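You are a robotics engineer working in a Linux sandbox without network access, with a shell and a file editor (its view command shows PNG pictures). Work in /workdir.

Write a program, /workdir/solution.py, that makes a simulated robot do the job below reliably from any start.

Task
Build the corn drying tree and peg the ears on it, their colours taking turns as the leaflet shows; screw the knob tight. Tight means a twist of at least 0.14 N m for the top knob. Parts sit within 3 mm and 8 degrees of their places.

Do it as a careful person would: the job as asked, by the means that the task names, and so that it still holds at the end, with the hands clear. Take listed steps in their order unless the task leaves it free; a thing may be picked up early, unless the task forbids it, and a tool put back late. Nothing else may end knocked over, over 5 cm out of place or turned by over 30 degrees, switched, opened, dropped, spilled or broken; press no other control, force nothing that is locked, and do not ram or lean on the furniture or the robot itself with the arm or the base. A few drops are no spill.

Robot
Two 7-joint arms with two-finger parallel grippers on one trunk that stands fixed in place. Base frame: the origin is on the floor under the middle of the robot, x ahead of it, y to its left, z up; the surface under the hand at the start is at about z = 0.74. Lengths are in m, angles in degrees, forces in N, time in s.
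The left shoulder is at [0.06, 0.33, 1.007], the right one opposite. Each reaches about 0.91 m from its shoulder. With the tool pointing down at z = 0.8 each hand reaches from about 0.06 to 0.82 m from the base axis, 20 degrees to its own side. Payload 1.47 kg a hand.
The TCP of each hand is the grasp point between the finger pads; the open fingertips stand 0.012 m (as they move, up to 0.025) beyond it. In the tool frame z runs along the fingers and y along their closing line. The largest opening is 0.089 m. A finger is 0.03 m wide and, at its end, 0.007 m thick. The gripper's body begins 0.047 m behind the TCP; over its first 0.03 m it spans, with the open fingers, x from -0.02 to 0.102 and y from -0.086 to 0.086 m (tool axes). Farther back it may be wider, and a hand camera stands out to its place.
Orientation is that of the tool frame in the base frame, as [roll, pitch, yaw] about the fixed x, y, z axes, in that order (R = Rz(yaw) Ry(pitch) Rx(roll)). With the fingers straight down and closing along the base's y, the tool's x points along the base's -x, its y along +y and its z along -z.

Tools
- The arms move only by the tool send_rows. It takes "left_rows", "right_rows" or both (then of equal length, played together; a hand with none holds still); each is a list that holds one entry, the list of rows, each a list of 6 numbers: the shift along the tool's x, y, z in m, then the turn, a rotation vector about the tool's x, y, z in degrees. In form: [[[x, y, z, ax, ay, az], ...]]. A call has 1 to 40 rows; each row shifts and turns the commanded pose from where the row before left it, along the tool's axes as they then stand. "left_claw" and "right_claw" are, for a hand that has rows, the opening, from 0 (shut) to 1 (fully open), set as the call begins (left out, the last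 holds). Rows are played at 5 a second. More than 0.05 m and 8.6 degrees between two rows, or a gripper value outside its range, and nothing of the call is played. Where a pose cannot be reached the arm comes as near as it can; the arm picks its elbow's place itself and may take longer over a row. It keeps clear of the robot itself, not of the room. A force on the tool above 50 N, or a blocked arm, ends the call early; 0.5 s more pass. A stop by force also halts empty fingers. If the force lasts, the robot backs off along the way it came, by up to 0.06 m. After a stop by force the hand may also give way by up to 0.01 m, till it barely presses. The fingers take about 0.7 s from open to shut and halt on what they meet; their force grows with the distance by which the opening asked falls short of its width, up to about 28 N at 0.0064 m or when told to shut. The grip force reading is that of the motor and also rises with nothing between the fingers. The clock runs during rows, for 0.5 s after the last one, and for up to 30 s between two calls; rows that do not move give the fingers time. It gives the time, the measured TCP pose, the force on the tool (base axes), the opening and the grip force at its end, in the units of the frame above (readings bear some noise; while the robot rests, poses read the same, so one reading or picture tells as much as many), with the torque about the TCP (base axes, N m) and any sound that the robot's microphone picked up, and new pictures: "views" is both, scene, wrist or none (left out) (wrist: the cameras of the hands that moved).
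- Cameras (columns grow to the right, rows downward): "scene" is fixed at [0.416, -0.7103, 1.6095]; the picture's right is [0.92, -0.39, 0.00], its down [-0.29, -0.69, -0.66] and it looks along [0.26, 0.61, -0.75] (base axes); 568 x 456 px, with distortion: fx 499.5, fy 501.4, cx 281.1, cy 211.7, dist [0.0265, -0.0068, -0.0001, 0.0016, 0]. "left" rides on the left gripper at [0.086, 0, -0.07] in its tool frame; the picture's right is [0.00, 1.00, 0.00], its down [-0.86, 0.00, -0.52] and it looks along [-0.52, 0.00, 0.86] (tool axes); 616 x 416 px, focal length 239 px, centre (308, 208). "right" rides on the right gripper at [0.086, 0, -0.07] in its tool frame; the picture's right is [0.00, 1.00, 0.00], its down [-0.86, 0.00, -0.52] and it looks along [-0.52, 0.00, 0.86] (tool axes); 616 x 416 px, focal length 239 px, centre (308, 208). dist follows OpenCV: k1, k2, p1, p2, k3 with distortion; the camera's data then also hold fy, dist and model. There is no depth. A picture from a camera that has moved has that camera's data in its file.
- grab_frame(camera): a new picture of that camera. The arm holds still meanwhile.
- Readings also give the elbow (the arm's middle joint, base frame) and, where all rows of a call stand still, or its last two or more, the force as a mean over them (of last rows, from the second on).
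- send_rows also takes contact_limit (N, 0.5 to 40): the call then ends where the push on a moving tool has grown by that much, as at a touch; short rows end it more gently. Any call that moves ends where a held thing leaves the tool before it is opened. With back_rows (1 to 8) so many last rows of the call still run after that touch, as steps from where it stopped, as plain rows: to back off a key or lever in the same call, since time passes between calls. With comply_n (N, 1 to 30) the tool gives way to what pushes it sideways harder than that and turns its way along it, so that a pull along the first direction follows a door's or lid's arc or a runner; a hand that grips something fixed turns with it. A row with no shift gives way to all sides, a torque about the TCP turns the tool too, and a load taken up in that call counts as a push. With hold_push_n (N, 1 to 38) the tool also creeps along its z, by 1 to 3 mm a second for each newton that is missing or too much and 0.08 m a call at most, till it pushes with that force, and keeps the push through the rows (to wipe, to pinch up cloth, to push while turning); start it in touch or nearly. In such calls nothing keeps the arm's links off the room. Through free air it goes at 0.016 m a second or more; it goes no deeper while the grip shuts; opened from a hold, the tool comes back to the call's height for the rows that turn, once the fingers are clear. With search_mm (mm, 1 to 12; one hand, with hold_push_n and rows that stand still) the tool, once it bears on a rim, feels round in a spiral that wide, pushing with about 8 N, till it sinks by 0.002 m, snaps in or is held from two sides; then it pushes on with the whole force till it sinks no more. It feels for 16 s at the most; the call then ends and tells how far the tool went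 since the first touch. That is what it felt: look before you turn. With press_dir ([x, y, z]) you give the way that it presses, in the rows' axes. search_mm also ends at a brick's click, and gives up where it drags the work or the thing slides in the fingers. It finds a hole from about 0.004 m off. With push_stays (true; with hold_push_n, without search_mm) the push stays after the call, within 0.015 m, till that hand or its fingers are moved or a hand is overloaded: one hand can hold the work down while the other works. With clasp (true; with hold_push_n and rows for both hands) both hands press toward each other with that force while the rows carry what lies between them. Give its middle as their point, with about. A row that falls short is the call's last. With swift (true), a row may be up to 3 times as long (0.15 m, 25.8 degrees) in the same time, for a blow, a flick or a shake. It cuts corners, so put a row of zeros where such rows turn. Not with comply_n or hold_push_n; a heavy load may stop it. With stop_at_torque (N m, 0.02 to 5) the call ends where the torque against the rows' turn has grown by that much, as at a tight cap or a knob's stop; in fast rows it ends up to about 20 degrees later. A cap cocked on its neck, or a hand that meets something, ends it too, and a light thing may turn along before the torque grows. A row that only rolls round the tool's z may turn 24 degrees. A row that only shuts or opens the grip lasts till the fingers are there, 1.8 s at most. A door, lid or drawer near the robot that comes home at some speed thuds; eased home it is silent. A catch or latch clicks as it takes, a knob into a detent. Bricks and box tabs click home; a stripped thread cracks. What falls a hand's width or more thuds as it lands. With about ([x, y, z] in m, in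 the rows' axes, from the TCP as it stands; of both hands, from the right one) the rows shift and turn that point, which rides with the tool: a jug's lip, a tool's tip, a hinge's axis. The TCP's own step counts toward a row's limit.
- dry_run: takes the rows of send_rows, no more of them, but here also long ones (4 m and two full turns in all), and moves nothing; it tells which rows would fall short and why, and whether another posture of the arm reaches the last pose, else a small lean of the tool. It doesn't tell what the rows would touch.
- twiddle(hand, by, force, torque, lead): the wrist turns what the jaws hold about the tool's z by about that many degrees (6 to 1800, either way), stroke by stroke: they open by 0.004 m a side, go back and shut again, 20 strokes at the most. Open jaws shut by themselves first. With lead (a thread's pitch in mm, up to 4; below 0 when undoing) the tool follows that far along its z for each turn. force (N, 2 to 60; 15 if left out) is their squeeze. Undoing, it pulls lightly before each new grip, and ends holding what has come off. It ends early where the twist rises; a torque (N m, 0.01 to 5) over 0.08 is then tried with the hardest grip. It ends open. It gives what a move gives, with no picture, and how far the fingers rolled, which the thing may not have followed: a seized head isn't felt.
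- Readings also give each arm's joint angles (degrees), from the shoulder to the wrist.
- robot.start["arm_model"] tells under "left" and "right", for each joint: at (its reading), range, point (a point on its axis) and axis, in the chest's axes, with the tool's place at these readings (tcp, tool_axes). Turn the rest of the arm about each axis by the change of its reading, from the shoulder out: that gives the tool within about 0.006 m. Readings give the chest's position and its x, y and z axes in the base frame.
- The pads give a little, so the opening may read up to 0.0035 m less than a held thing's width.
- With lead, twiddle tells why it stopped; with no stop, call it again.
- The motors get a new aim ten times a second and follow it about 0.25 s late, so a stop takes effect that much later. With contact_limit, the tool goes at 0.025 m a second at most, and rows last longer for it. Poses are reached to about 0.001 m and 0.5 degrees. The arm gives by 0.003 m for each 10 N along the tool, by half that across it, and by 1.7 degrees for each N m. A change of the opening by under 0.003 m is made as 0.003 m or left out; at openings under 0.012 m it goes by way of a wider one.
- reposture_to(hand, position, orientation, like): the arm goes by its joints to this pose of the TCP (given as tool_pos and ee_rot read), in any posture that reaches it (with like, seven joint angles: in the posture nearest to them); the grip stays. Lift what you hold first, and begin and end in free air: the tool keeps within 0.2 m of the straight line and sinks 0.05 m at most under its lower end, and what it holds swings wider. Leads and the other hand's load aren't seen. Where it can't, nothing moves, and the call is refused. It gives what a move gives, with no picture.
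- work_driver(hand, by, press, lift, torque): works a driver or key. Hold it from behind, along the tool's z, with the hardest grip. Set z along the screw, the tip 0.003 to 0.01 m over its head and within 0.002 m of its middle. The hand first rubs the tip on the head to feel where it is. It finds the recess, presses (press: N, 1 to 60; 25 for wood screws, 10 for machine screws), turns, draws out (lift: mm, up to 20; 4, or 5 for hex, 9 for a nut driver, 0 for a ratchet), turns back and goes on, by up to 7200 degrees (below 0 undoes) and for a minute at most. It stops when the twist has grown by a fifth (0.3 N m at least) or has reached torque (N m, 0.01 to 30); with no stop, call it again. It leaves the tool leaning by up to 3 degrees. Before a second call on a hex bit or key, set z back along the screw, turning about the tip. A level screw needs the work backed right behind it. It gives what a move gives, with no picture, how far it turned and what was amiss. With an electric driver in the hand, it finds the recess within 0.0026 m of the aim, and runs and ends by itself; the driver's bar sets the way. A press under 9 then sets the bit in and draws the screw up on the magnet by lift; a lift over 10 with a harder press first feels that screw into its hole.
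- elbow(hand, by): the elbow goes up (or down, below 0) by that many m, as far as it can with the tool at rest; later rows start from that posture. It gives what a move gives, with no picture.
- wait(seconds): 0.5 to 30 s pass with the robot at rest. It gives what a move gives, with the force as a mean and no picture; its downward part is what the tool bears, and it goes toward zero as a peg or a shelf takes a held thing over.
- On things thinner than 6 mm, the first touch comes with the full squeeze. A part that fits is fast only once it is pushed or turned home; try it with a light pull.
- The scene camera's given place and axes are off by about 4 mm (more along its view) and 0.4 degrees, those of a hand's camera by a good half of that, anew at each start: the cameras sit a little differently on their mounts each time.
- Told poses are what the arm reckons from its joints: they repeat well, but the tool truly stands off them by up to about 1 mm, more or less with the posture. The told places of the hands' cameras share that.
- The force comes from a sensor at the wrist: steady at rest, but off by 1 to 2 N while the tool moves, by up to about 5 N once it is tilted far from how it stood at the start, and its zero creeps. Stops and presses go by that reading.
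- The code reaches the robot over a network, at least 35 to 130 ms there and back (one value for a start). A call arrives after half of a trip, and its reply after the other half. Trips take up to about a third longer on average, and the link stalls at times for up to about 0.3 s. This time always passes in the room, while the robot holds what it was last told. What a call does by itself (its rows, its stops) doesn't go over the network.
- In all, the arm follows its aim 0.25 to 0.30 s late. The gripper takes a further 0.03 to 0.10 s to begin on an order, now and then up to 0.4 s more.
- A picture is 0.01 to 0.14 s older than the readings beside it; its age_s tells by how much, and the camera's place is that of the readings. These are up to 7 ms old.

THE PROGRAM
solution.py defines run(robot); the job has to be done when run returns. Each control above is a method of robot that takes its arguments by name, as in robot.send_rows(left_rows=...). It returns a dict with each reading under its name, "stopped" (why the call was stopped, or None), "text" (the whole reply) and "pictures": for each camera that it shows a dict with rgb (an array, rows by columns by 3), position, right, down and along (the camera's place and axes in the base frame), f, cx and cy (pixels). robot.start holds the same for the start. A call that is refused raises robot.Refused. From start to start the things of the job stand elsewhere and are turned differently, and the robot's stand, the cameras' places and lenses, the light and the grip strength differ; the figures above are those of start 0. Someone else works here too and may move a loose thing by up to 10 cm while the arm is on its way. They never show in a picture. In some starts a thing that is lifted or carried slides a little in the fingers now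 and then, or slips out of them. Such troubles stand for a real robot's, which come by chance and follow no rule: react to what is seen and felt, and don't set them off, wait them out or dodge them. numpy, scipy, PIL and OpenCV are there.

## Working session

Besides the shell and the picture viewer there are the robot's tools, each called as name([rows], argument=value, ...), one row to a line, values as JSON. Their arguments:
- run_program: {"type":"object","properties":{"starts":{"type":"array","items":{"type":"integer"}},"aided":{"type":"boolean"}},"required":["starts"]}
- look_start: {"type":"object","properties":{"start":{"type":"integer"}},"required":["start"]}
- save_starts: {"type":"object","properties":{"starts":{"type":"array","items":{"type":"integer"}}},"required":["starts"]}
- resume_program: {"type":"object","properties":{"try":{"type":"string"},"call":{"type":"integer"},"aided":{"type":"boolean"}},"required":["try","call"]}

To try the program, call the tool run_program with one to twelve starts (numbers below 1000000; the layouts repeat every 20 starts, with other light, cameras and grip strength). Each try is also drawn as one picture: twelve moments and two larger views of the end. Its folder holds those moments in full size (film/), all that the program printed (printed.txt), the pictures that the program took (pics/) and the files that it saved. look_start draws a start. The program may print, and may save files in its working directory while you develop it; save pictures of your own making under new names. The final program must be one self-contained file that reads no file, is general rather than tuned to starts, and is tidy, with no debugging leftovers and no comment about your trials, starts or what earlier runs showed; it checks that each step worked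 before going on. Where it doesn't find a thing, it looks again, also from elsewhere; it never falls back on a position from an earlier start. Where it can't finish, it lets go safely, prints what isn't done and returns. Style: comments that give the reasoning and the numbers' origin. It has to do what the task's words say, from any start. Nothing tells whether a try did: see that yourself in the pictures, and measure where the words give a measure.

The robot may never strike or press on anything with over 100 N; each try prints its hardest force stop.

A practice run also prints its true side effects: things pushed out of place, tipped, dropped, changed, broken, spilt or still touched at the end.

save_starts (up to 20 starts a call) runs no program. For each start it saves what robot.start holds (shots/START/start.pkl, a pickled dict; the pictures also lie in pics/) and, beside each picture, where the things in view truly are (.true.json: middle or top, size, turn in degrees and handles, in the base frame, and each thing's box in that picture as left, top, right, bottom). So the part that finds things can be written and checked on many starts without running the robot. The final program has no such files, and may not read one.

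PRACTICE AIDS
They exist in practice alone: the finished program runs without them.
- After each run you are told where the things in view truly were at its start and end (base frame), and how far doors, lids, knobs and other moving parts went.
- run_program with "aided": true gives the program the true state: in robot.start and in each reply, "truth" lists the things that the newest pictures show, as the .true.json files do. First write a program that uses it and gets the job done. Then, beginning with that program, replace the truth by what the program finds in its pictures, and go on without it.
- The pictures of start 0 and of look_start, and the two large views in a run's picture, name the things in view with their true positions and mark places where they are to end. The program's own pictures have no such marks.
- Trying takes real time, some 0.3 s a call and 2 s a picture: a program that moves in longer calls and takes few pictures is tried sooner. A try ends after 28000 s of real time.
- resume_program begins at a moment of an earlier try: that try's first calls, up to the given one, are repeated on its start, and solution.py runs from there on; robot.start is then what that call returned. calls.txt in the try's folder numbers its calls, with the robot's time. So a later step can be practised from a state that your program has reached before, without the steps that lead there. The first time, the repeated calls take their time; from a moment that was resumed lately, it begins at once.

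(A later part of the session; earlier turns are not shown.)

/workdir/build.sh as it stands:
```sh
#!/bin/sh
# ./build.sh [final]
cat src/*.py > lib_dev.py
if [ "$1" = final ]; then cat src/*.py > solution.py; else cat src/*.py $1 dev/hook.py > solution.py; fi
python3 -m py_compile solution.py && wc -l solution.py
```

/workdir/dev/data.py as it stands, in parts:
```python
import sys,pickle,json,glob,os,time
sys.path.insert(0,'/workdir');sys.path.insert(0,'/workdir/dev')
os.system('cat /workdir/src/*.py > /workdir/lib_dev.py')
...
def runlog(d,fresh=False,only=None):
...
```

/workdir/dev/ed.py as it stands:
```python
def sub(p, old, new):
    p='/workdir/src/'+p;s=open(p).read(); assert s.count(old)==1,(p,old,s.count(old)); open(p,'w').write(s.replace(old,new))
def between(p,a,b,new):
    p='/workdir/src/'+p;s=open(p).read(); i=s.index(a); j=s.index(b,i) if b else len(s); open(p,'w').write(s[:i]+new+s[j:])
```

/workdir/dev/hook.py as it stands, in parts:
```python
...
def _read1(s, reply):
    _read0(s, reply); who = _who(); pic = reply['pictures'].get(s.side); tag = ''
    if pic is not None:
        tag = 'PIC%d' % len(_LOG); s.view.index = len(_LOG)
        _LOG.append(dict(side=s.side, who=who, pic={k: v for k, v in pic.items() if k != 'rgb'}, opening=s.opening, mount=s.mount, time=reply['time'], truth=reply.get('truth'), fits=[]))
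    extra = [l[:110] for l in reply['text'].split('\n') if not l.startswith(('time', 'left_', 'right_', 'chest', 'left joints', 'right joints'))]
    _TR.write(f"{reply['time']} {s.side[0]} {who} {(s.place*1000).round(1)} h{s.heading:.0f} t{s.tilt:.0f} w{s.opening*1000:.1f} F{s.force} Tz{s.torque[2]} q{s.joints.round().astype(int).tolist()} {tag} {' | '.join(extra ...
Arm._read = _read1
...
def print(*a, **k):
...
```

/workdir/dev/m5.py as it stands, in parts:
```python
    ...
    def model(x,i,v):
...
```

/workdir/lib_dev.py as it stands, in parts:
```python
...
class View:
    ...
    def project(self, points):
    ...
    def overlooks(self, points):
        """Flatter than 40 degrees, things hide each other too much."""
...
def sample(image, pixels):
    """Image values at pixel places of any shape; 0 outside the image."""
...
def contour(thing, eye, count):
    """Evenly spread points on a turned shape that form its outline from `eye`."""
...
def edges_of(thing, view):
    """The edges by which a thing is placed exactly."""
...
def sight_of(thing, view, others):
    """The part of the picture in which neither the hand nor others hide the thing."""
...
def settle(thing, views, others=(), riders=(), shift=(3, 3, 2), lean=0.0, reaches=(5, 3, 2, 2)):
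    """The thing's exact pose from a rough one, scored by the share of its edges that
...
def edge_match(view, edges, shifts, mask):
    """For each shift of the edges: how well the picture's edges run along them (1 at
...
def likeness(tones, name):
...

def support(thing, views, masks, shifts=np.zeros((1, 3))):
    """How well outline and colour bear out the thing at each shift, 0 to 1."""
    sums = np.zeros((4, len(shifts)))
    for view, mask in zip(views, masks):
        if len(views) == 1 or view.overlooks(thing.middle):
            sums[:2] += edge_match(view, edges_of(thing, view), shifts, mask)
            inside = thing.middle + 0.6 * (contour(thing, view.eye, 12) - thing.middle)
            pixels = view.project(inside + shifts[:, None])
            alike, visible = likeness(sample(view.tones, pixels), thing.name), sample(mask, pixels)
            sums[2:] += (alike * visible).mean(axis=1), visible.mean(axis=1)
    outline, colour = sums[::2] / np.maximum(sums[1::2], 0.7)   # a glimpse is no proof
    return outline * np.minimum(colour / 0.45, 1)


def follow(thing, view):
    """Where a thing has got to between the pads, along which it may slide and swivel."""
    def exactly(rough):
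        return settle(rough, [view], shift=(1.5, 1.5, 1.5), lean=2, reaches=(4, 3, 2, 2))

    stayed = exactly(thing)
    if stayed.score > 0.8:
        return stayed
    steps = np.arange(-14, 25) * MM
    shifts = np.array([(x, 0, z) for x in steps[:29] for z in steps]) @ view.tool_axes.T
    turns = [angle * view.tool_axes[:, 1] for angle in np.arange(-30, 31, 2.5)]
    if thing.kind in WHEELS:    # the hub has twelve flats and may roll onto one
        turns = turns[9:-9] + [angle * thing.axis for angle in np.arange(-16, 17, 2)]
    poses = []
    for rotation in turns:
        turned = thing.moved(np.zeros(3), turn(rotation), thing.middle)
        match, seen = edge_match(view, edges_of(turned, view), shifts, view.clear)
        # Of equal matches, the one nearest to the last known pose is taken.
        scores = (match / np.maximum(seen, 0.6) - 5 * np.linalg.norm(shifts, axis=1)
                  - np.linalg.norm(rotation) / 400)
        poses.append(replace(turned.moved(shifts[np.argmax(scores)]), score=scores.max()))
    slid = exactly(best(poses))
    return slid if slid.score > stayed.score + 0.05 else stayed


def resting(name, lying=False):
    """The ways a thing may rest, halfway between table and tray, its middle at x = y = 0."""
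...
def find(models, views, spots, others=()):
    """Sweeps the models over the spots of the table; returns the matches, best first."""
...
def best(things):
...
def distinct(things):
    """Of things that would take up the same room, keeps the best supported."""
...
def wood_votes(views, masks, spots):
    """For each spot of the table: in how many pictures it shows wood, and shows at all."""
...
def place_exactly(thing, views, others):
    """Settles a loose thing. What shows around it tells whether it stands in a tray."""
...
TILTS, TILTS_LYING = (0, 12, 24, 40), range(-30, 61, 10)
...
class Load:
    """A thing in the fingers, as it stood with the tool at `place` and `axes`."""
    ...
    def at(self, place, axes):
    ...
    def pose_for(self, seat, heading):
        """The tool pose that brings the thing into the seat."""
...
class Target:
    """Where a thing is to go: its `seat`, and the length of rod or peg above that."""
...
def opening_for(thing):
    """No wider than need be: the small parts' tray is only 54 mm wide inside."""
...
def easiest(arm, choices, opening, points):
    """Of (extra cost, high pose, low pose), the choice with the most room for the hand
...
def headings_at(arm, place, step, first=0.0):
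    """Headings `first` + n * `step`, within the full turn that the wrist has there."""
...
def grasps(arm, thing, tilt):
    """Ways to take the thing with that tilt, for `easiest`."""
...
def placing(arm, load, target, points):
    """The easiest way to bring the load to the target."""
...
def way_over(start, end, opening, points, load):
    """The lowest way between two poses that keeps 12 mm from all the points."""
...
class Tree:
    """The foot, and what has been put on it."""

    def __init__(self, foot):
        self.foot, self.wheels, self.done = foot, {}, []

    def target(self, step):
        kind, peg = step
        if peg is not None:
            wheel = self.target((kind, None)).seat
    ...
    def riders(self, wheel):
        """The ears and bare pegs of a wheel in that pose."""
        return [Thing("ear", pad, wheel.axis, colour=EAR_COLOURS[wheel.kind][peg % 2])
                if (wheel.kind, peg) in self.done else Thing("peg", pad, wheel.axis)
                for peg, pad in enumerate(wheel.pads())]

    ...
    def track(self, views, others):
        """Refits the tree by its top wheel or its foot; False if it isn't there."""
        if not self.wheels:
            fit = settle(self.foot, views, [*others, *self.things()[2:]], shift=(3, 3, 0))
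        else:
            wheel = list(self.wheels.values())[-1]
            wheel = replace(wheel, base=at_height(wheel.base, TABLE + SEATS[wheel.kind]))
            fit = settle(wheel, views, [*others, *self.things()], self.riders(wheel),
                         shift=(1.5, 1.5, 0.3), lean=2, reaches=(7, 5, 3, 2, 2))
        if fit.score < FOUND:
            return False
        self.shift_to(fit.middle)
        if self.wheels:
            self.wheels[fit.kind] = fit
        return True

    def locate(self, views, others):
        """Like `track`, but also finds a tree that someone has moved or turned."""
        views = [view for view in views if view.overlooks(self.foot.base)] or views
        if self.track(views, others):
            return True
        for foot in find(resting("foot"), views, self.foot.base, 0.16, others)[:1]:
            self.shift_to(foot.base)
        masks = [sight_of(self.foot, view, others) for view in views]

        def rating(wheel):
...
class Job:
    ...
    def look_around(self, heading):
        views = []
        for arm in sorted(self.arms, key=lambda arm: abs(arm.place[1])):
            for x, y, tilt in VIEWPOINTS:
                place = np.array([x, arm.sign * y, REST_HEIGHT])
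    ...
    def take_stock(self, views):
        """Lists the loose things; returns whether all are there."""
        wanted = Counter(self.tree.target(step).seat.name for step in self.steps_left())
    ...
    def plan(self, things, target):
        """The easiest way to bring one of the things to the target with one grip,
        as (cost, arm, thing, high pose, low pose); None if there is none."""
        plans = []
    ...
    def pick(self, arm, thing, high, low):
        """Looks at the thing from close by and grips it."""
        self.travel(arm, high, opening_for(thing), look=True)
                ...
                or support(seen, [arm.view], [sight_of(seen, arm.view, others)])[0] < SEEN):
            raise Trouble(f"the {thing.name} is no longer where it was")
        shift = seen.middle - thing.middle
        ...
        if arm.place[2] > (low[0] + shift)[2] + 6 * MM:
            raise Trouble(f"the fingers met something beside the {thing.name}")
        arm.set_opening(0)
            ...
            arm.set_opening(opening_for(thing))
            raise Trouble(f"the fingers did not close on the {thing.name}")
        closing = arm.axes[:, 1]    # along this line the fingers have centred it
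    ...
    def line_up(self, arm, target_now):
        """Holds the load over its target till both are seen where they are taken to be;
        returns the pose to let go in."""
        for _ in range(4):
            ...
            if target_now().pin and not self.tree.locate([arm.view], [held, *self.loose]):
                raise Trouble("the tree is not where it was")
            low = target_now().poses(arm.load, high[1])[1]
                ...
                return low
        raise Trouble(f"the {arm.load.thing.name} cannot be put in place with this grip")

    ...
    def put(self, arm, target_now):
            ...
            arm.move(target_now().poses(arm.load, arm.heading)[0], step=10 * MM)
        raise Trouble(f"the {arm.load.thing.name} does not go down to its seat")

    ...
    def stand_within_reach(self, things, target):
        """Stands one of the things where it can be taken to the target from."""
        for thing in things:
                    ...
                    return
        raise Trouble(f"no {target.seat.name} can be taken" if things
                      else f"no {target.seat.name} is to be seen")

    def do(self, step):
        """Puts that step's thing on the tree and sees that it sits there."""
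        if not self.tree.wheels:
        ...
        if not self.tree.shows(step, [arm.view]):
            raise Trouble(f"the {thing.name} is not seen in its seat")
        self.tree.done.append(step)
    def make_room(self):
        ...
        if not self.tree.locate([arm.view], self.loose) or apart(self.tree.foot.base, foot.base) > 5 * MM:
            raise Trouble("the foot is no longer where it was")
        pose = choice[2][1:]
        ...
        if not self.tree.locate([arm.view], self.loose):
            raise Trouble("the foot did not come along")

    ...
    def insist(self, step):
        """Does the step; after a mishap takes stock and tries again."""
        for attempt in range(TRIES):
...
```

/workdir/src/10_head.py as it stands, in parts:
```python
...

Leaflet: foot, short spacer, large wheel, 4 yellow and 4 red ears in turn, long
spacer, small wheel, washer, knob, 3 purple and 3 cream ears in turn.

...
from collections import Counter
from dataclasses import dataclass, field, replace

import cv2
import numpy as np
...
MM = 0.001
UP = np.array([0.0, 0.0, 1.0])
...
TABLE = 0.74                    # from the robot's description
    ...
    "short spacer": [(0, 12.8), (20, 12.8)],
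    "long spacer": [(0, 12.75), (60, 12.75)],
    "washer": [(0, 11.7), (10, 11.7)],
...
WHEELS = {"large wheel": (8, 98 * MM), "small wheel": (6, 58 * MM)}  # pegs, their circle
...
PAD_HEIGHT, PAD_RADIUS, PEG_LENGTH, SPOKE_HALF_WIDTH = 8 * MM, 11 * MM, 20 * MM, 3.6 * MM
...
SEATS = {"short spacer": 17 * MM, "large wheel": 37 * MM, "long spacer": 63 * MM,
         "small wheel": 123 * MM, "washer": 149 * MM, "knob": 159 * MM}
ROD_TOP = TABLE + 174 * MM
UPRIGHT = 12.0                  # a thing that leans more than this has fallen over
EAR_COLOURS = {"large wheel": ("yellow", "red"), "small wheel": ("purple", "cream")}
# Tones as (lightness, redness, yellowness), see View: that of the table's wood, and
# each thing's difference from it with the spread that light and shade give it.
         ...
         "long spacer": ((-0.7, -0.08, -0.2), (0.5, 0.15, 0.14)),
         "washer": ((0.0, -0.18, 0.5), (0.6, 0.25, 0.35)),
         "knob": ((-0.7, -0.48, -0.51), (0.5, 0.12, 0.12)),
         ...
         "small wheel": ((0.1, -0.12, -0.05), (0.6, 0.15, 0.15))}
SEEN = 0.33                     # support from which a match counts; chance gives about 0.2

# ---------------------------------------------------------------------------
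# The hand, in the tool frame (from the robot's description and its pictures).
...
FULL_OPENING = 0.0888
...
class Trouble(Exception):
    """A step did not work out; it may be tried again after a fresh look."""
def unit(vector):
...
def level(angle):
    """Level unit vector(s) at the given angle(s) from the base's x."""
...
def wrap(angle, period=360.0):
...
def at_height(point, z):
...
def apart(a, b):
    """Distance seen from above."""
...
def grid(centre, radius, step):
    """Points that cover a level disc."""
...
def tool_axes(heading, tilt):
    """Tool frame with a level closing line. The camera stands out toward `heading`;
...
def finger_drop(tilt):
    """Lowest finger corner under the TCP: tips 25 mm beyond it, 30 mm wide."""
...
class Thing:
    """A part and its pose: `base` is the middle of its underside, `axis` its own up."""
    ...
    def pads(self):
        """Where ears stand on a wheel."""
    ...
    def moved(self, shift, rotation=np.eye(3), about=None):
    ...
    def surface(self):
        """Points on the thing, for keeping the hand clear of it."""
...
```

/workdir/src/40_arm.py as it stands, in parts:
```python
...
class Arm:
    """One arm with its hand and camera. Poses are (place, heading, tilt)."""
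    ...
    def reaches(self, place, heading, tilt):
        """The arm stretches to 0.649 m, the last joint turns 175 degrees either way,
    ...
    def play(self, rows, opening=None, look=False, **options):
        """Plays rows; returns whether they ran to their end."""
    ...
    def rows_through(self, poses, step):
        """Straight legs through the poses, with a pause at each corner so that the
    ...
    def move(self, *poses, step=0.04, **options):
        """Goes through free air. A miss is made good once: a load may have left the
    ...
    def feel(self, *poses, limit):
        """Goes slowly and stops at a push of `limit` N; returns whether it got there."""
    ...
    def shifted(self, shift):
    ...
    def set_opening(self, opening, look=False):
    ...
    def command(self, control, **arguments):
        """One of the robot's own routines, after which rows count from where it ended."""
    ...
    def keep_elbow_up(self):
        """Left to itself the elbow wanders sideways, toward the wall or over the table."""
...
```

```bash
cd /workdir && python3 - <<'E'
import sys;sys.path.insert(0,'dev')
from ed import *
sub('10_head.py','"washer": ((0.0, -0.18, 0.5), (0.6, 0.25, 0.35))','"washer": ((-0.1, -0.15, 0.6), (0.7, 0.28, 0.42))')
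between('30_find.py','def support(','def follow(','''def support(thing, views, masks, shifts=np.zeros((1, 3)), by_colour=True):
    """How well outline and colour bear out the thing at each shift, 0 to 1."""
    sums = np.zeros((4, len(shifts)))
    for view, mask in zip(views, masks):
        if len(views) == 1 or view.overlooks(thing.middle):
            sums[:2] += edge_match(view, edges_of(thing, view), shifts, mask)
            inside = thing.middle + 0.6 * (contour(thing, view.eye, 12) - thing.middle)
            pixels = view.project(inside + shifts[:, None])
            alike, visible = likeness(sample(view.tones, pixels), thing.name), sample(mask, pixels)
            sums[2:] += (alike * visible).mean(axis=1), visible.mean(axis=1)
    outline, colour = sums[::2] / np.maximum(sums[1::2], 0.7)   # a glimpse is no proof
    return outline * np.minimum(colour / 0.45, 1) if by_colour else outline


def borne_out(fit, views, others):
    """Whether a thing that was expected there is there. Colour counts for ears only:
    close by, brass mirrors whatever is around it."""
    masks = [sight_of(fit, view, others) for view in views]
    return fit.score > FOUND and support(fit, views, masks, by_colour=fit.kind == "ear")[0] > SEEN


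''')
sub('10_head.py','''chance gives about 0.2
''','''chance gives about 0.2
FOUND = 0.5                     # share of a thing's edges that a true fit finds at the least
''')
E
rm src/60_job.py
cat > src/60_scene.py <<'E'
# ---------------------------------------------------------------------------
# What is known of the tree and the table
# ---------------------------------------------------------------------------
# The leaflet's steps as (part, None) or (wheel, peg). The large wheel is loose while
# it is filled and tips under a one-sided load, so its ears go on in opposite pairs.
STEPS = [("short spacer", None), ("large wheel", None),
         *(("large wheel", peg) for peg in (0, 4, 2, 6, 1, 5, 3, 7)),
         ("long spacer", None), ("small wheel", None), ("washer", None), ("knob", None),
         *(("small wheel", peg) for peg in (0, 2, 4, 1, 3, 5))]
MIDDLE, SEARCH_RADIUS = np.array([0.6, 0.0, TABLE]), 0.7    # all that the arms can reach
SEARCH_STEP = 2.5 * MM          # under 2 pixels, seen from a viewpoint


def name_of(step):
    kind, peg = step
    return kind if peg is None else f"{EAR_COLOURS[kind][peg % 2]} ear"


class Tree:
    """The foot, and what has been put on it."""

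    def __init__(self, foot):
        self.foot, self.wheels, self.done = foot, {}, []
        self.knob_gap = THREAD_LENGTH

    def target(self, step):
        kind, peg = step
        if peg is not None:
            wheel = self.target((kind, None)).seat
            colour = EAR_COLOURS[kind][peg % 2]
            return Target(Thing("ear", wheel.pads()[peg], wheel.axis, colour=colour), PEG_LENGTH)
        height = TABLE + SEATS[kind] + self.knob_gap * (kind == "knob")
        seat = Thing(kind, at_height(self.foot.base, height),
                     yaw=self.wheels.get("large wheel", self.foot).yaw)
        return Target(self.wheels.get(kind, seat), ROD_TOP - height)

    def stacked(self):
        return [self.target(step).seat for step in self.done]

    def things(self):
        return [self.foot, replace(self.foot, kind="rod"), *self.stacked()]

    def riders(self, wheel):
        """The ears and bare pegs of a wheel in that pose."""
        return [Thing("ear", pad, wheel.axis, colour=EAR_COLOURS[wheel.kind][peg % 2])
                if (wheel.kind, peg) in self.done else Thing("peg", pad, wheel.axis)
                for peg, pad in enumerate(wheel.pads())]

    def shift_to(self, place):
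        shift = at_height(place - self.foot.base, 0)
        self.foot = self.foot.moved(shift)
        self.wheels = {kind: wheel.moved(shift) for kind, wheel in self.wheels.items()}

    def track(self, views, others):
        """Refits the tree by its top wheel or its foot; False if it isn't there."""
        if not self.wheels:
            fit = settle(self.foot, views, [*others, *self.stacked()], shift=(3, 3, 0))
        else:
            wheel = list(self.wheels.values())[-1]
            wheel = replace(wheel, base=at_height(wheel.base, TABLE + SEATS[wheel.kind]))
            fit = settle(wheel, views, [*others, *self.things()], self.riders(wheel),
                         shift=(1.5, 1.5, 0.3), lean=2, reaches=(7, 5, 3, 2, 2))
        if fit.score < FOUND:
            return False
        self.shift_to(fit.middle)
        if self.wheels:
            self.wheels[fit.kind] = fit
        return True

    def locate(self, views, others):
        """Like `track`, but also finds a tree that someone has moved or turned."""
        views = [view for view in views if view.overlooks(self.foot.base)] or views
        if self.track(views, others):
            return True
        spots = grid(self.foot.base, 0.16, SEARCH_STEP)
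        for foot in find(resting("foot"), views, spots, others)[:1]:
            self.shift_to(foot.base)
        masks = [sight_of(self.foot, view, others) for view in views]

        def rating(wheel, spin):
            wheel = replace(wheel, yaw=wheel.yaw + spin)
            ears = [rider for rider in self.riders(wheel) if rider.kind == "ear"]
            return sum(support(thing, views, masks)[0] for thing in (wheel, *ears)) - abs(spin) / 2000

        for kind, wheel in self.wheels.items():
            _, spin = max((rating(wheel, spin), spin) for spin in range(-180, 180, 3))
            self.wheels[kind] = replace(wheel, yaw=wheel.yaw + spin)
        return self.track(views, others)

    def confirm(self, step, views):
        """Counts the step as done if the pictures show its thing in its seat."""
        seat, others = self.target(step).seat, self.stacked()
        views = [view for view in views if view.overlooks(seat.base)] or views
        if seat.kind in WHEELS:
            masks = [sight_of(seat, view, others) for view in views]
            seat = max((replace(seat, yaw=model.yaw) for model in resting(seat.kind)),
                       key=lambda wheel: support(wheel, views, masks)[0])
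        fit = settle(seat, views, others, shift=(1.5, 1.5, 1), lean=2)
        if borne_out(fit, views, others) and np.linalg.norm(fit.middle - seat.middle) < 4 * MM:
            self.done.append(step)
            if seat.kind in WHEELS:
                self.wheels[seat.kind] = fit
        return step in self.done


class Table:
    """The table's top, what stands around it, and the things still loose on it."""

    def __init__(self):
        self.loose = []
        self.spots = grid(MIDDLE, SEARCH_RADIUS, SEARCH_STEP)   # where things are looked for
        self.scenery = np.zeros((0, 3))
        self.covered = None         # the spots that are not bare wood, but for the foot's
        self.homes = []             # flat places on the trays

    def find_edges(self, views):
        """The top ends where the wood does: at its front edge, and at the wall on the left."""
        spots = grid(MIDDLE, SEARCH_RADIUS, SEARCH_STEP)
        wood, seen = wood_votes(views, [view.clear for view in views], spots)
        ends = []
        for values in spots[wood > 0.3 * seen].T[:2]:
            lines, counts = np.unique(values, return_counts=True)
            ends.append(lines[counts > 0.3 * counts.max()])
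        front, wall = np.min(ends[0][4:], initial=MIDDLE[0]), np.max(ends[1], initial=0.5)
        self.spots = spots[(spots[:, 0] > front - 10 * MM) & (spots[:, 1] < wall)]
        if seen[spots[:, 1] > wall + 30 * MM].any():
            self.scenery = np.array([(x, wall, TABLE + 0.3) for x in np.arange(0.2, 1, 0.02)])

    def take_stock(self, views, tree):
        """Lists the loose things; returns whether all are there."""
        wanted = Counter(name_of(step) for step in STEPS if step not in tree.done)
        matches, doubtful = [], wanted
        for lying in (False, True):     # only what isn't clearly seen standing is sought lying
            for name in doubtful:
                matches += find(resting(name, lying), views, self.spots, tree.things())
            matches = distinct(matches)
            doubtful = wanted - Counter(match.name for match in matches if match.score > 0.5)
        stock = [match for name, count in wanted.items()
                 for match in [match for match in matches if match.name == name][:count]]
        fits = [place_exactly(thing, views, stock + tree.things()) for thing in stock]
        self.loose = [fit for fit in fits if fit.score > FOUND]
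        return len(self.loose) == wanted.total()

    def chart(self, views, foot):
        """Notes what stays where it is: the trays and the leaflet."""
        spots = grid(MIDDLE, SEARCH_RADIUS, 5 * MM)
        wood, seen = wood_votes(views, [view.clear for view in views], spots)
        beside_foot = np.hypot(*(spots - foot.base).T[:2]) > foot.radius + 9 * MM
        self.covered = KDTree(spots[(wood <= 0.3 * seen) & beside_foot, :2])
        self.homes = [thing for thing in self.loose if thing.kind != "ear"]
        # The leaflet leans back on its stand, from 0.12 m behind the farther wheel on.
        wheels = [thing.base for thing in self.homes if thing.kind in WHEELS]
        for x, y, _ in sorted(wheels, key=lambda base: base[0])[-1:]:
            leaflet = np.array([(x + 0.11 + rise / 2, y + aside, TABLE + rise)
                                for rise in np.arange(0.02, 0.25, 0.03)
                                for aside in np.arange(-0.24, 0.34, 0.03)])
            self.scenery = np.vstack([self.scenery, leaflet])
            self.spots = self.spots[(self.spots[:, 0] < x + 0.15) | (self.spots[:, 1] > y + 0.34)]

    def free_spots(self, thing, points):
        """Flat places to stand the thing on, with room for the fingers around them."""
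        spots = [home.base for home in self.homes
                 if thing.kind not in WHEELS or home.kind == thing.kind]
        if thing.kind not in WHEELS:
            spots += [spot for spot in grid(MIDDLE, 0.45, 25 * MM)
                      if self.covered.query(spot[:2])[0] > 30 * MM]
        room = KDTree(points[:, :2])
        return [spot for spot in spots if room.query(spot[:2])[0] > 38 * MM]


E
cat > src/70_job.py <<'E'
# ---------------------------------------------------------------------------
# The job
# ---------------------------------------------------------------------------
# Poses of the left hand, mirrored for the right: together the viewpoints show each
# spot of the table from several sides.
VIEWPOINTS = [(0.54, 0.07, 10), (0.66, 0.3, 20), (0.4, 0.28, 5)]    # x, y, tilt
REST, REST_HEIGHT = (0.34, 0.36), 1.03
TWIST = 0.23                    # N m: the 0.14 asked for, and more for the wrist sensor's error
TRIES = 6


class Job:
    """The two arms at work."""

    def __init__(self, robot):
        self.mishaps = (Trouble, robot.Refused)
        self.arms = [Arm(robot, "left"), Arm(robot, "right")]
        self.table, self.tree, self.tight = Table(), None, False
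        self.failed_grips = []

    # ----- moving and looking

    def obstacles(self, but=None):
        things = self.table.loose + (self.tree.things() if self.tree else [])
        return np.vstack([self.table.scenery,
                          *(thing.surface() for thing in things if thing is not but)])

    def go(self, arm, pose, opening=None, look=False):
        """Takes the hand over everything to the pose."""
        way = way_over(arm.shifted(0), pose, max(opening or 0, arm.opening), self.obstacles(),
                       arm.load)
        arm.move(*way, opening=opening, look=look)
        arm.keep_elbow_up()

    def rest(self, arm):
        place = np.array([REST[0], arm.sign * REST[1], REST_HEIGHT])
        if apart(arm.place, place) > 0.02:
            self.go(arm, (place, 0, 0))

    def travel(self, arm, pose, opening=None, look=False):
        """Like `go`, with the other hand out of the way first."""
        self.rest(self.arms[arm is self.arms[0]])
        self.go(arm, pose, opening, look)

    def look_around(self, heading):
        for arm in sorted(self.arms, key=lambda arm: arm.place[2]):     # the busy one first
            self.rest(arm)
            for x, y, tilt in VIEWPOINTS:
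                place = np.array([x, arm.sign * y, REST_HEIGHT])
                self.travel(arm, (place, arm.sign * heading, tilt), FULL_OPENING, look=True)
                yield arm.view

    def survey(self, step):
        """Finds the tree, whether the step's thing has got onto it, and all that is still
        loose. What is missing is looked for again from other sides."""
        views = []
        for heading in (0, -50, 35):
            views += self.look_around(heading)
            if not self.tree:
                self.table.find_edges(views)
                for foot in find(resting("foot"), views, self.table.spots)[:1]:
                    self.tree = Tree(foot)
            found = self.tree and self.tree.locate(views, [])
            if found and step not in self.tree.done:
                self.tree.confirm(step, views)
            if found and self.table.take_stock(views, self.tree):
                break
        if not found:
            raise Trouble("the tree is not to be seen")
        if not self.table.covered:
            self.table.chart(views, self.tree.foot)

    # ----- taking and putting

    def plan(self, things, target):
        """The easiest way to bring one of the things to the target with one grip,
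        as (arm, thing, high pose, low pose); None if there is none."""
        def shunned(low):       # after a grip has failed, another one is preferred
            return sum(4 for place, heading, _ in self.failed_grips
                       if apart(place, low[0]) < 15 * MM and abs(wrap(heading - low[1], 180)) < 25)

        plans = []
        for thing, arm in itertools.product(things, self.arms):
            points = self.obstacles(but=thing)
            for tilt in TILTS if thing.lean <= UPRIGHT else TILTS_LYING:
                choices = [(shunned(low), high, low) for _, high, low in grasps(arm, thing, tilt)]
                grasp = easiest(arm, choices, opening_for(thing), points)
                if grasp:
                    cost, high, low = grasp
                    put = placing(arm, Load(thing, low[0], tool_axes(*low[1:])), target, points)
                    if put:     # near things first, and each hand on its own side
                        cost += put[0] + apart(arm.place, thing.base) - 2 * arm.sign * thing.base[1]
                        plans.append((cost, arm, thing, high, low))
        return min(plans, key=lambda plan: plan[0])[1:] if plans else None

    def pick(self, arm, thing, high, low):
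        """Looks at the thing from close by and grips it."""
        self.failed_grips.append(low)
        self.travel(arm, high, opening_for(thing), look=True)
        others = [other for other in self.table.loose + self.tree.things() if other is not thing]
        seen = place_exactly(thing, [arm.view], others)
        if not borne_out(seen, [arm.view], others):
            raise Trouble(f"the {thing.name} is no longer where it was")
        shift = seen.middle - thing.middle
        arm.feel((high[0] + shift - 5 * MM * UP, *high[1:]), (low[0] + shift, *low[1:]), limit=4)
        if arm.place[2] > (low[0] + shift)[2] + min(6 * MM, thing.height / 4):
            raise Trouble(f"the fingers met something beside the {thing.name}")
        arm.set_opening(0)
        # The pads give by up to 3.5 mm, and an ear is slimmer toward its tip.
        if not -5 * MM < arm.opening - 2 * thing.radius < 3 * MM:
            arm.set_opening(opening_for(thing))
            raise Trouble(f"the fingers did not close on the {thing.name}")
        closing = arm.axes[:, 1]    # along this line the fingers have centred it
        arm.load = Load(seen.moved(closing * ((arm.place - seen.middle) @ closing)),
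                        arm.place, arm.axes)
        self.table.loose.remove(thing)
        self.failed_grips.pop()

    def line_up(self, arm, target_now):
        """Holds the load over its target till both are seen where they are taken to be;
        returns the pose to let go in."""
        for _ in range(4):
            choice = placing(arm, arm.load, target_now(), self.obstacles())
            if not choice:
                break
            _, high, planned = choice
            self.travel(arm, high, look=True)
            held = arm.find_load()
            if target_now().pin and not self.tree.locate([arm.view], [held, *self.table.loose]):
                raise Trouble("the tree is not where it was")
            low = target_now().choice(arm.load, high[1])[2]
            if apart(low[0], planned[0]) < 6 * MM and abs(low[2] - planned[2]) < 6:
                return low
        raise Trouble(f"the {arm.load.thing.name} cannot be put in place with this grip")

    def put(self, arm, target_now):
        """Brings the load to the target, lets go and withdraws; returns it as it then stands."""
        for _ in range(3):
            pose = self.line_up(arm, target_now)
            if arm.lower(target_now(), pose):
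                thing, arm.load = arm.load.at(arm.place, arm.axes), None
                arm.set_opening(opening_for(thing))
                self.withdraw(arm, thing)
                return thing
            arm.move(target_now().choice(arm.load, arm.heading)[1], step=10 * MM)
        raise Trouble(f"the {arm.load.thing.name} does not go down to its seat")

    def withdraw(self, arm, thing):
        """Lifts the open fingers straight off the thing, and off the rod, and looks."""
        top = thing.base[2] + thing.height
        if apart(thing.base, self.tree.foot.base) < 20 * MM:
            top = max(top, ROD_TOP)
        rise = top + 20 * MM + finger_drop(arm.tilt) - arm.aim[2]
        arm.move(arm.shifted(max(rise, 0) * UP), step=20 * MM, look=True)

    def stands_for(self, thing):
        """Targets on the table, those on the way to the tree first."""
        spots = self.table.free_spots(thing, self.obstacles(but=thing))
        spots.sort(key=lambda spot: apart(spot, thing.middle) + apart(spot, self.tree.foot.base))
        return [Target(replace(thing, base=spot, axis=UP)) for spot in spots]

    def set_down(self, arm, stand):
        thing = self.put(arm, lambda: stand)
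        self.table.loose.append(replace(thing, base=at_height(thing.base, stand.seat.base[2]), axis=UP))

    def stand_within_reach(self, things, target):
        """Stands one of the things where it can be taken to the target from."""
        for thing in things:
            for stand in self.stands_for(thing)[:40]:
                plan = self.plan([thing], stand)
                if plan and self.plan([stand.seat], target):
                    self.pick(*plan)
                    self.set_down(plan[0], stand)
                    return
        raise Trouble(f"no {target.seat.name} can be taken" if things
                      else f"no {target.seat.name} is to be seen")

    def let_go(self):
        """Leaves both hands empty, with what they held stood on the table."""
        for arm in self.arms:
            if arm.load and arm.opening < arm.load.thing.radius:
                arm.load = None
            if arm.load:
                stands = (stand for stand in self.stands_for(arm.load.at(arm.place, arm.axes))
                          if placing(arm, arm.load, stand, self.obstacles()))
                for stand in itertools.islice(stands, 1):
                    self.set_down(arm, stand)

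    # ----- the steps

    def better_place(self):
        """Where the foot can be slid to so that the arms reach all pegs and the large
        wheel is clear of the loose things; None if it stands about as well as it can."""
        foot, (left, right) = self.tree.foot, self.arms

        def drawback(spot):
            # Far pegs take an arm's full stretch; a hand needs 40 mm beside the wheel.
            nearest = min(apart(spot, thing.middle) for thing in self.table.loose)
            return (max(apart(spot, left.shoulder) - 0.7, 0)
                    + max(apart(spot, right.shoulder) - 0.67, 0) + max(0.15 - nearest, 0))

        def room(spot):         # along the way there; a speck or two on the chart don't count
            return self.table.covered.query(np.linspace(foot.base, spot, 6)[1:, :2], k=[3])[0].min()

        spots = [spot for spot in grid(foot.base, 0.15, 5 * MM)
                 if drawback(spot) < drawback(foot.base) - 12 * MM and room(spot) > foot.radius + 2 * MM]
        return min(spots, key=lambda spot: 5 * drawback(spot) + apart(spot, foot.base), default=None)

    def slide_foot(self, spot):
        """The foot is too heavy to carry. Pushed by a finger's face low on its rod, and
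        eased upward, it slides without tipping."""
        foot, opening, tilt = self.tree.foot, 40 * MM, TILTS[-1]
        high, low = (at_height(foot.base, ROD_TOP + rise) for rise in (50 * MM, -100 * MM))
        shift, points = spot - foot.base, self.obstacles()
        points = points[np.hypot(*(points - foot.base).T[:2]) > 20 * MM]
        for arm in reversed(self.arms):
            choices = [(8 * abs(level(heading) @ unit(shift)), (high, heading, tilt), (low, heading, tilt))
                       for heading in headings_at(arm, low, 10) if arm.reaches(low + shift, heading, tilt)]
            choice = easiest(arm, choices, opening, np.vstack([points, points - shift]))
            if choice:
                break
        else:
            return
        self.travel(arm, choice[1], opening, look=True)
        if not self.tree.locate([arm.view], self.table.loose) or apart(self.tree.foot.base, low) > 5 * MM:
            raise Trouble("the foot is no longer where it was")
        rod, attitude = self.tree.foot.base, choice[2][1:]
        arm.feel((at_height(rod, high[2] - 10 * MM), *attitude), (at_height(rod, low[2]), *attitude), limit=4)
        arm.set_opening(0)
        if arm.opening > 5 * MM:
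            way = [arm.shifted(2 * MM * UP), arm.shifted(shift + 2 * MM * UP), arm.shifted(shift)]
            arm.play(arm.rows_through(way, 6 * MM))
        arm.set_opening(opening)
        self.tree.shift_to(arm.place)
        self.withdraw(arm, self.tree.foot)
        if not self.tree.locate([arm.view], self.table.loose):
            raise Trouble("the foot did not come along")

    def add(self, step):
        """Puts that step's thing on the tree and sees that it sits there."""
        if not self.tree.wheels and self.table.loose:
            spot = self.better_place()
            if spot is not None:
                self.slide_foot(spot)
        target = self.tree.target(step)
        for _ in range(3):
            things = [thing for thing in self.table.loose if thing.name == name_of(step)]
            plan = self.plan([thing for thing in things if thing.lean <= UPRIGHT], target)
            if plan:
                break
            self.stand_within_reach(things, target)
        else:
            raise Trouble(f"no {name_of(step)} can be brought to the tree")
        arm = plan[0]
        self.pick(*plan)
        thing = self.put(arm, lambda: self.tree.target(step))
        if thing.kind == "ear":     # the wheel has tipped under it
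            self.tree.track([arm.view], [thing, *self.table.loose])
        if not self.tree.confirm(step, [arm.view]):
            raise Trouble(f"the {thing.name} is not seen in its seat")

    def tighten(self):
        """Screws the knob down till the wrist feels the twist, and sees that it is down."""
        knob = self.tree.target(("knob", None)).seat
        points = self.obstacles()
        points = points[np.hypot(*(points - knob.base).T[:2]) > 20 * MM]
        for arm in sorted(self.arms, key=lambda arm: apart(arm.place, knob.base)):
            grasp = easiest(arm, grasps(arm, knob, 0), opening_for(knob), points)
            if grasp:
                break
        else:
            raise Trouble("the knob is out of reach")
        _, high, low = grasp
        self.travel(arm, high, opening_for(knob), look=True)
        shift = self.tree.find_knob(arm.view).base - knob.base
        if not arm.feel((high[0] + shift - 10 * MM * UP, *high[1:]), (low[0] + shift, *low[1:]), limit=4):
            raise Trouble("the fingers met something beside the knob")
        for _ in range(5):          # ten turns, where six take it down its thread
            arm.command("twiddle", by=720, lead=THREAD_PITCH, torque=TWIST)
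            if arm.reply["stopped"]:
                break
        twisted = "torque asked" in (arm.reply["stopped"] or "")
        self.withdraw(arm, knob)
        self.tree.find_knob(arm.view)
        if not twisted or self.tree.knob_gap > 2.5 * MM:
            raise Trouble("the knob is not screwed home")
        self.tight = True

    def insist(self, step):
        """Does the step; after a mishap takes stock and tries again."""
        for attempt in range(TRIES):
            try:
                if attempt or not self.tree:
                    self.let_go()
                    self.survey(step)
                if step not in self.tree.done:
                    self.add(step)
                if step[0] == "knob":
                    self.tighten()
                return True
            except self.mishaps as mishap:
                print(f"Mishap: {mishap}")
        return False

    def work(self):
        for step in STEPS:
            # The tree can be finished with an ear short, but not without a part.
            if not self.insist(step) and step[1] is None:
                break
        for clear_up in (self.let_go, *(partial(self.rest, arm) for arm in self.arms)):
            try:
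                clear_up()
            except self.mishaps as mishap:
                print(f"Mishap: {mishap}")
        missing = [name_of(step) for step in STEPS if not self.tree or step not in self.tree.done]
        if missing:
            print(f"Not done: still to go on the tree: {', '.join(missing)}.")
        if not self.tight:
            print("Not done: the knob is not tight.")
        if self.tight and not missing:
            print("Done: the tree is built, the knob is tight and all ears are pegged.")


def run(robot):
    Job(robot).work()
E
python3 - <<'E'
import sys;sys.path.insert(0,'/workdir/dev')
from ed import *
sub('10_head.py','from dataclasses import dataclass, field, replace\n','from dataclasses import dataclass, field, replace\nfrom functools import partial\n')
sub('10_head.py','ROD_TOP = TABLE + 174 * MM\n','''ROD_TOP = TABLE + 174 * MM
THREAD_PITCH = 1.25             # mm, that of an M8 rod
THREAD_LENGTH = 7.5 * MM        # the knob stands so far over its seat before it is turned
''')
sub('60_scene.py','''        return step in self.done

''','''        return step in self.done

    def find_knob(self, view):
        """Finds how far down its thread the knob is."""
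        home = Thing("knob", at_height(self.foot.base, TABLE + SEATS["knob"]))
        knob = best(settle(home.moved(gap * UP), [view], shift=(0.7, 0.7, 2), reaches=(4, 3, 2, 2))
                    for gap in np.linspace(0, THREAD_LENGTH, 4))
        if not borne_out(knob, [view], []):
            raise Trouble("the knob is not seen on the rod")
        self.knob_gap = knob.base[2] - home.base[2]
        return knob

''')
s=open('/workdir/src/40_arm.py').read().rstrip('\n')+'''

    def check_grip(self):
        if self.opening < self.load.thing.radius:
            raise Trouble(f"the {self.load.thing.name} slipped out of the fingers")

    def find_load(self):
        """Finds in the last picture how the thing sits in the fingers now."""
        self.check_grip()
        held = follow(self.load.at(self.view.tool_place, self.view.tool_axes), self.view)
        if held.score > FOUND:
            self.load = Load(held, self.view.tool_place, self.view.tool_axes)
        return held

    def lower(self, target, pose):
        """Feels the load down its pin to the pose; returns whether it got there."""
        axis, (place, heading, tilt) = target.seat.axis, pose
        home = self.load.pose_for(target.seat, heading)[0]
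        over_pin = self.feel((home + (target.pin + 7 * MM) * axis, heading, tilt), limit=4)
        # Aim past the seat, to feel it: a loose wheel first tips by up to 10 mm.
        past = 0 if place[2] > home[2] + MM else 12 * MM
        for limit in (3, 5, 7) * over_pin:      # each stop lets the bore's chamfer shift the hand
            self.feel(self.shifted(-((self.aim - place) @ axis + past) * axis), limit=limit)
            self.check_grip()
            if (self.place - place) @ axis < 4 * MM:
                return True
        self.check_grip()
        return False


'''
open('/workdir/src/40_arm.py','w').write(s)
s=open('/workdir/dev/hook.py').read()
s=s.replace("q{s.joints.round().astype(int).tolist()} {tag}","q{s.joints.round().astype(int).tolist()} e{(np.array(reply[s.side+'_elbow'])*100).round().astype(int).tolist()} {tag}")
open('/workdir/dev/hook.py','w').write(s)
E
cat dev/t8.py; python3 -m pyflakes lib_dev.py 2>&1 | head -3
```

```text
from data import *
class R:
    Refused=Exception
for st in (23,27,29,36):
    V=runlog(f'006_start{st}',fresh=True)
    for i in(0,1): calibrate(V[i])
    r=R();r.start=pickle.load(open(f'shots/{st%20}/start.pkl','rb'));j=Job(r);views=V[2:8];t0=time.time()
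    j.tree=Tree(find(resting('foot'),views,MIDDLE,SEARCH_RADIUS)[0]);print(st,j.tree.locate(views,[]),j.tree.foot.base,j.take_stock(views),round(time.time()-t0,1));j.map_table(views)
    print(' '.join(f'{t.name[:3]}:{t.base[2]:.3f}/{t.score:.2f}' for t in j.loose))
    if st==29:j.tree.shift_to(np.array([0.60,-0.115,0]))
    if st==36:j.tree.shift_to(np.array([0.65,-0.03,0]))
    for step in STEPS:
        t0=time.time();tg=j.tree.target(step);p=j.plan([t for t in j.loose if t.name==tg.seat.name],tg)
        if p:
            c,a,t,hi,lo=p;put=placing(a,Load(t,lo[0],tool_axes(*lo[1:])),tg,j.obstacles(t));j.loose.remove(t)
            print(f'  {tg.seat.name[:7]} {a.side[0]} c{c:.1f} h{lo[1]:.0f} t{lo[2]} ->h{put[2][1]:.0f} c{put[0]:.1f} {time.time()-t0:.1f}s',end=' |')
        else: print('  NONE',step,end=' |')
        if tg.seat.kind in WHEELS:j.tree.wheels[tg.seat.kind]=tg.seat
        j.tree.done.append(step)
    print()
python3.13: No module named pyflakes
```

```bash
cd /workdir && python3 - <<'E'
import sys;sys.path.insert(0,'/workdir/dev')
from ed import *
between('60_scene.py','        ends = []\n','        if seen[spots','''        top = spots[wood > 0.3 * seen]
        if len(top) < 1000:
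            return
        front = np.percentile(top[:, 0], 3) - 25 * MM   # specks of the floor look like wood too
        wall = np.percentile(top[:, 1], 99.7)
        self.spots = spots[(spots[:, 0] > front) & (spots[:, 1] < wall)]
''')
sub('70_job.py','''        for arm in sorted(self.arms, key=lambda arm: arm.place[2]):     # the busy one first
            self.rest(arm)
''','''        for arm in sorted(self.arms, key=lambda arm: abs(arm.place[1])):
''')
E
cat > dev/t8.py <<'E'
from data import *
class R:
    Refused=KeyError
def job(d,first=2,n=6):
    st=int(d.split('start')[1]);V=[v for v in runlog(d,only=range(first,first+n)) if v]
    r=R();r.start=pickle.load(open(f'/workdir/shots/{st%20}/start.pkl','rb'));j=Job(r);calls=[]
    j.look_around=lambda h:(calls.append(h),V if h==0 else [])[1]
    t0=time.time();j.survey(STEPS[0]);print(d,'rounds',len(calls),j.tree.foot.base,len(j.table.loose),round(time.time()-t0,1),'s; area',j.table.spots.min(0)[:2],j.table.spots.max(0)[:2],'min',min((round(t.score,2),t.name) for t in j.table.loose))
    return j
if __name__=='__main__':
  for d in sys.argv[1:]:
    j=job(d);t0=time.time();s=j.better_place();print('  better',s,round(time.time()-t0,1))
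    if s is not None:j.tree.shift_to(s)
    t0=time.time()
    for step in STEPS:
        tg=j.tree.target(step);p=j.plan([t for t in j.table.loose if t.name==tg.seat.name],tg)
        if p:
            a,t,hi,lo=p;L=Load(t,lo[0],tool_axes(*lo[1:]));put=placing(a,L,tg,j.obstacles(t));j.table.loose.remove(t)
            print(f' {tg.seat.name[:3]} {a.side[0]} h{lo[1]:.0f} t{lo[2]}>h{put[2][1]:.0f} c{put[0]:.1f}'+(f' drop{tg.choice(L,put[2][1])[0]*10:.0f}' if tg.on_rod else ''),end=' |')
        else: print('  NONE',step,end=' |')
        if tg.seat.kind in WHEELS:j.tree.wheels[tg.seat.kind]=tg.seat
        j.tree.done.append(step)
    print(round(time.time()-t0))
E
python3 dev/t8.py 007_start0 007_start23 007_start27 007_start29
cat > dev/t15.py <<'E'
from data import *
for d,i,xy in(('007_start23',80,(.5017,.0694)),('007_start27',97,(.5622,.0945))):
    v=runlog(d,only=[i])[i]
    for dx in(-1.5,0,1.5):
        t=Tree(Thing('foot',np.array([xy[0]+dx*MM,xy[1],TABLE])));k=t.find_knob(v);print(dx,k.base*1000,k.score,t.knob_gap*1000)
E
python3 dev/t15.py
```

```text
007_start0 rounds 1 [ 0.617 -0.099  0.74 ] 20 13.5 s; area [ 0.37  -0.698] [1.297 0.623] min (np.float64(0.7), 'cream ear')
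  better None 0.4
 sho r h-15 t40>h60 c4.6 drop31 | lar r h-61 t40>h60 c1.9 drop5 | yel r h45 t12>h30 c0.6 | yel l h5 t0>h-40 c0.5 | yel l h5 t12>h-30 c0.6 | yel l h-15 t24>h-40 c0.8 | red l h-25 t12>h-30 c0.8 | red l h65 t12>h-50 c0.6 | red l h-35 t0>h0 c0.6 | red r h35 t12>h10 c0.6 | lon r h-25 t0>h20 c1.6 drop11 | sma r h-16 t0>h15 c0.5 drop0 | was r h55 t0>h20 c0.5 drop0 | kno r h35 t0>h20 c0.5 drop0 | pur r h45 t12>h20 c0.6 | pur l h-5 t0>h-40 c0.9 | pur l h-35 t24>h-10 c1.2 | cre l h-25 t12>h-30 c2.3 | cre l h5 t0>h-50 c1.8 | cre l h25 t24>h-30 c1.7 |12
007_start23 rounds 1 [0.503 0.069 0.74 ] 20 13.8 s; area [ 0.22  -0.698] [1.295 0.688] min (np.float64(0.75), 'cream ear')
  better None 0.4
 sho r h5 t40>h80 c4.6 drop31 | lar r h60 t40>h80 c1.9 drop5 | yel l h15 t0>h-30 c0.5 | yel l h45 t0>h-40 c0.5 | yel l h5 t0>h-20 c0.5 | yel l h-15 t0>h-40 c0.5 | red l h35 t0>h-20 c0.5 | red l h15 t0>h-40 c0.5 | red l h-35 t0>h0 c0.6 | red l h-15 t0>h10 c0.7 | lon r h45 t0>h40 c1.6 drop11 | sma r h15 t0>h45 c0.5 drop0 | was r h55 t0>h40 c0.5 drop0 | kno l h-55 t0>h-30 c0.5 drop0 | pur l h5 t0>h-30 c0.5 | pur l h35 t0>h-30 c0.5 | pur l h-35 t0>h-90 c0.7 | cre l h45 t0>h0 c1.2 | cre l h5 t0>h-50 c1.2 | cre l h25 t0>h-50 c1.2 |16
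007_start27 rounds 1 [0.562 0.095 0.74 ] 20 13.5 s; area [ 0.317 -0.698] [1.295 0.688] min (np.float64(0.72), 'red ear')
  better None 0.4
 sho r h-5 t40>h-0 c4.5 drop31 | lar r h60 t40>h-0 c1.9 drop5 | yel l h5 t0>h-20 c0.5 | yel l h5 t0>h-30 c0.5 | yel l h15 t12>h-20 c0.6 | yel l h-35 t0>h-30 c0.5 | red l h25 t0>h-20 c0.5 | red l h5 t0>h-40 c0.5 | red l h-5 t0>h-0 c0.5 | red l h15 t0>h10 c0.6 | lon r h-5 t12>h40 c1.4 drop8 | sma r h15 t12>h45 c0.6 drop0 | was l h-45 t0>h-30 c0.5 drop0 | kno r h35 t12>h40 c0.6 drop0 | pur l h15 t0>h-20 c0.5 | pur l h5 t0>h-30 c0.5 | pur l h35 t0>h-90 c0.8 | cre l h15 t0>h-0 c1.2 | cre l h5 t0>h-10 c1.2 | cre l h15 t0>h-10 c1.2 |13
007_start29 rounds 1 [ 0.681 -0.176  0.74 ] 20 13.0 s; area [ 0.365 -0.698] [1.297 0.525] min (np.float64(0.67), 'cream ear')
  better [ 0.596 -0.121  0.74 ] 0.5
 sho r h-15 t40>h60 c4.6 drop31 | lar r h-64 t40>h60 c2.0 drop5 | yel r h35 t0>h20 c0.7 | yel l h-5 t0>h-50 c0.5 | yel l h-15 t12>h-30 c0.6 | yel l h5 t24>h-40 c0.8 | red l h-65 t12>h-30 c0.6 | red l h-65 t12>h-50 c0.6 | red l h-65 t0>h0 c0.6 | red r h45 t0>h10 c0.5 | lon r h-5 t0>h20 c1.6 drop11 | sma r h-19 t0>h15 c0.5 drop0 | was r h75 t0>h20 c0.5 drop0 | kno r h65 t0>h20 c0.5 drop0 | pur r h45 t0>h20 c0.5 | pur l h-25 t0>h-40 c0.8 | pur l h-35 t24>h-10 c1.2 | cre r h45 t0>h10 c1.2 | cre l h5 t12>h-20 c1.4 | cre r h25 t12>h-20 c1.5 |17
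-1.5 [501.47   69.5   898.499] 0.8260869565217391 -0.5014087682834178
0 [501.919  69.227 899.186] 0.8369565217391305 0.18558250280942268
1.5 [502.601  68.773 900.376] 0.8478260869565217 1.3763320623759734
-1.5 [561.924  94.611 898.91 ] 0.8260869565217391 -0.09026307939719036
0 [562.178  94.529 899.155] 0.8260869565217391 0.15541839852817319
1.5 [562.602  94.276 899.85 ] 0.8369565217391305 0.8497167812742124
```

```bash
cd /workdir && ./build.sh
```

```text
1514 solution.py
```

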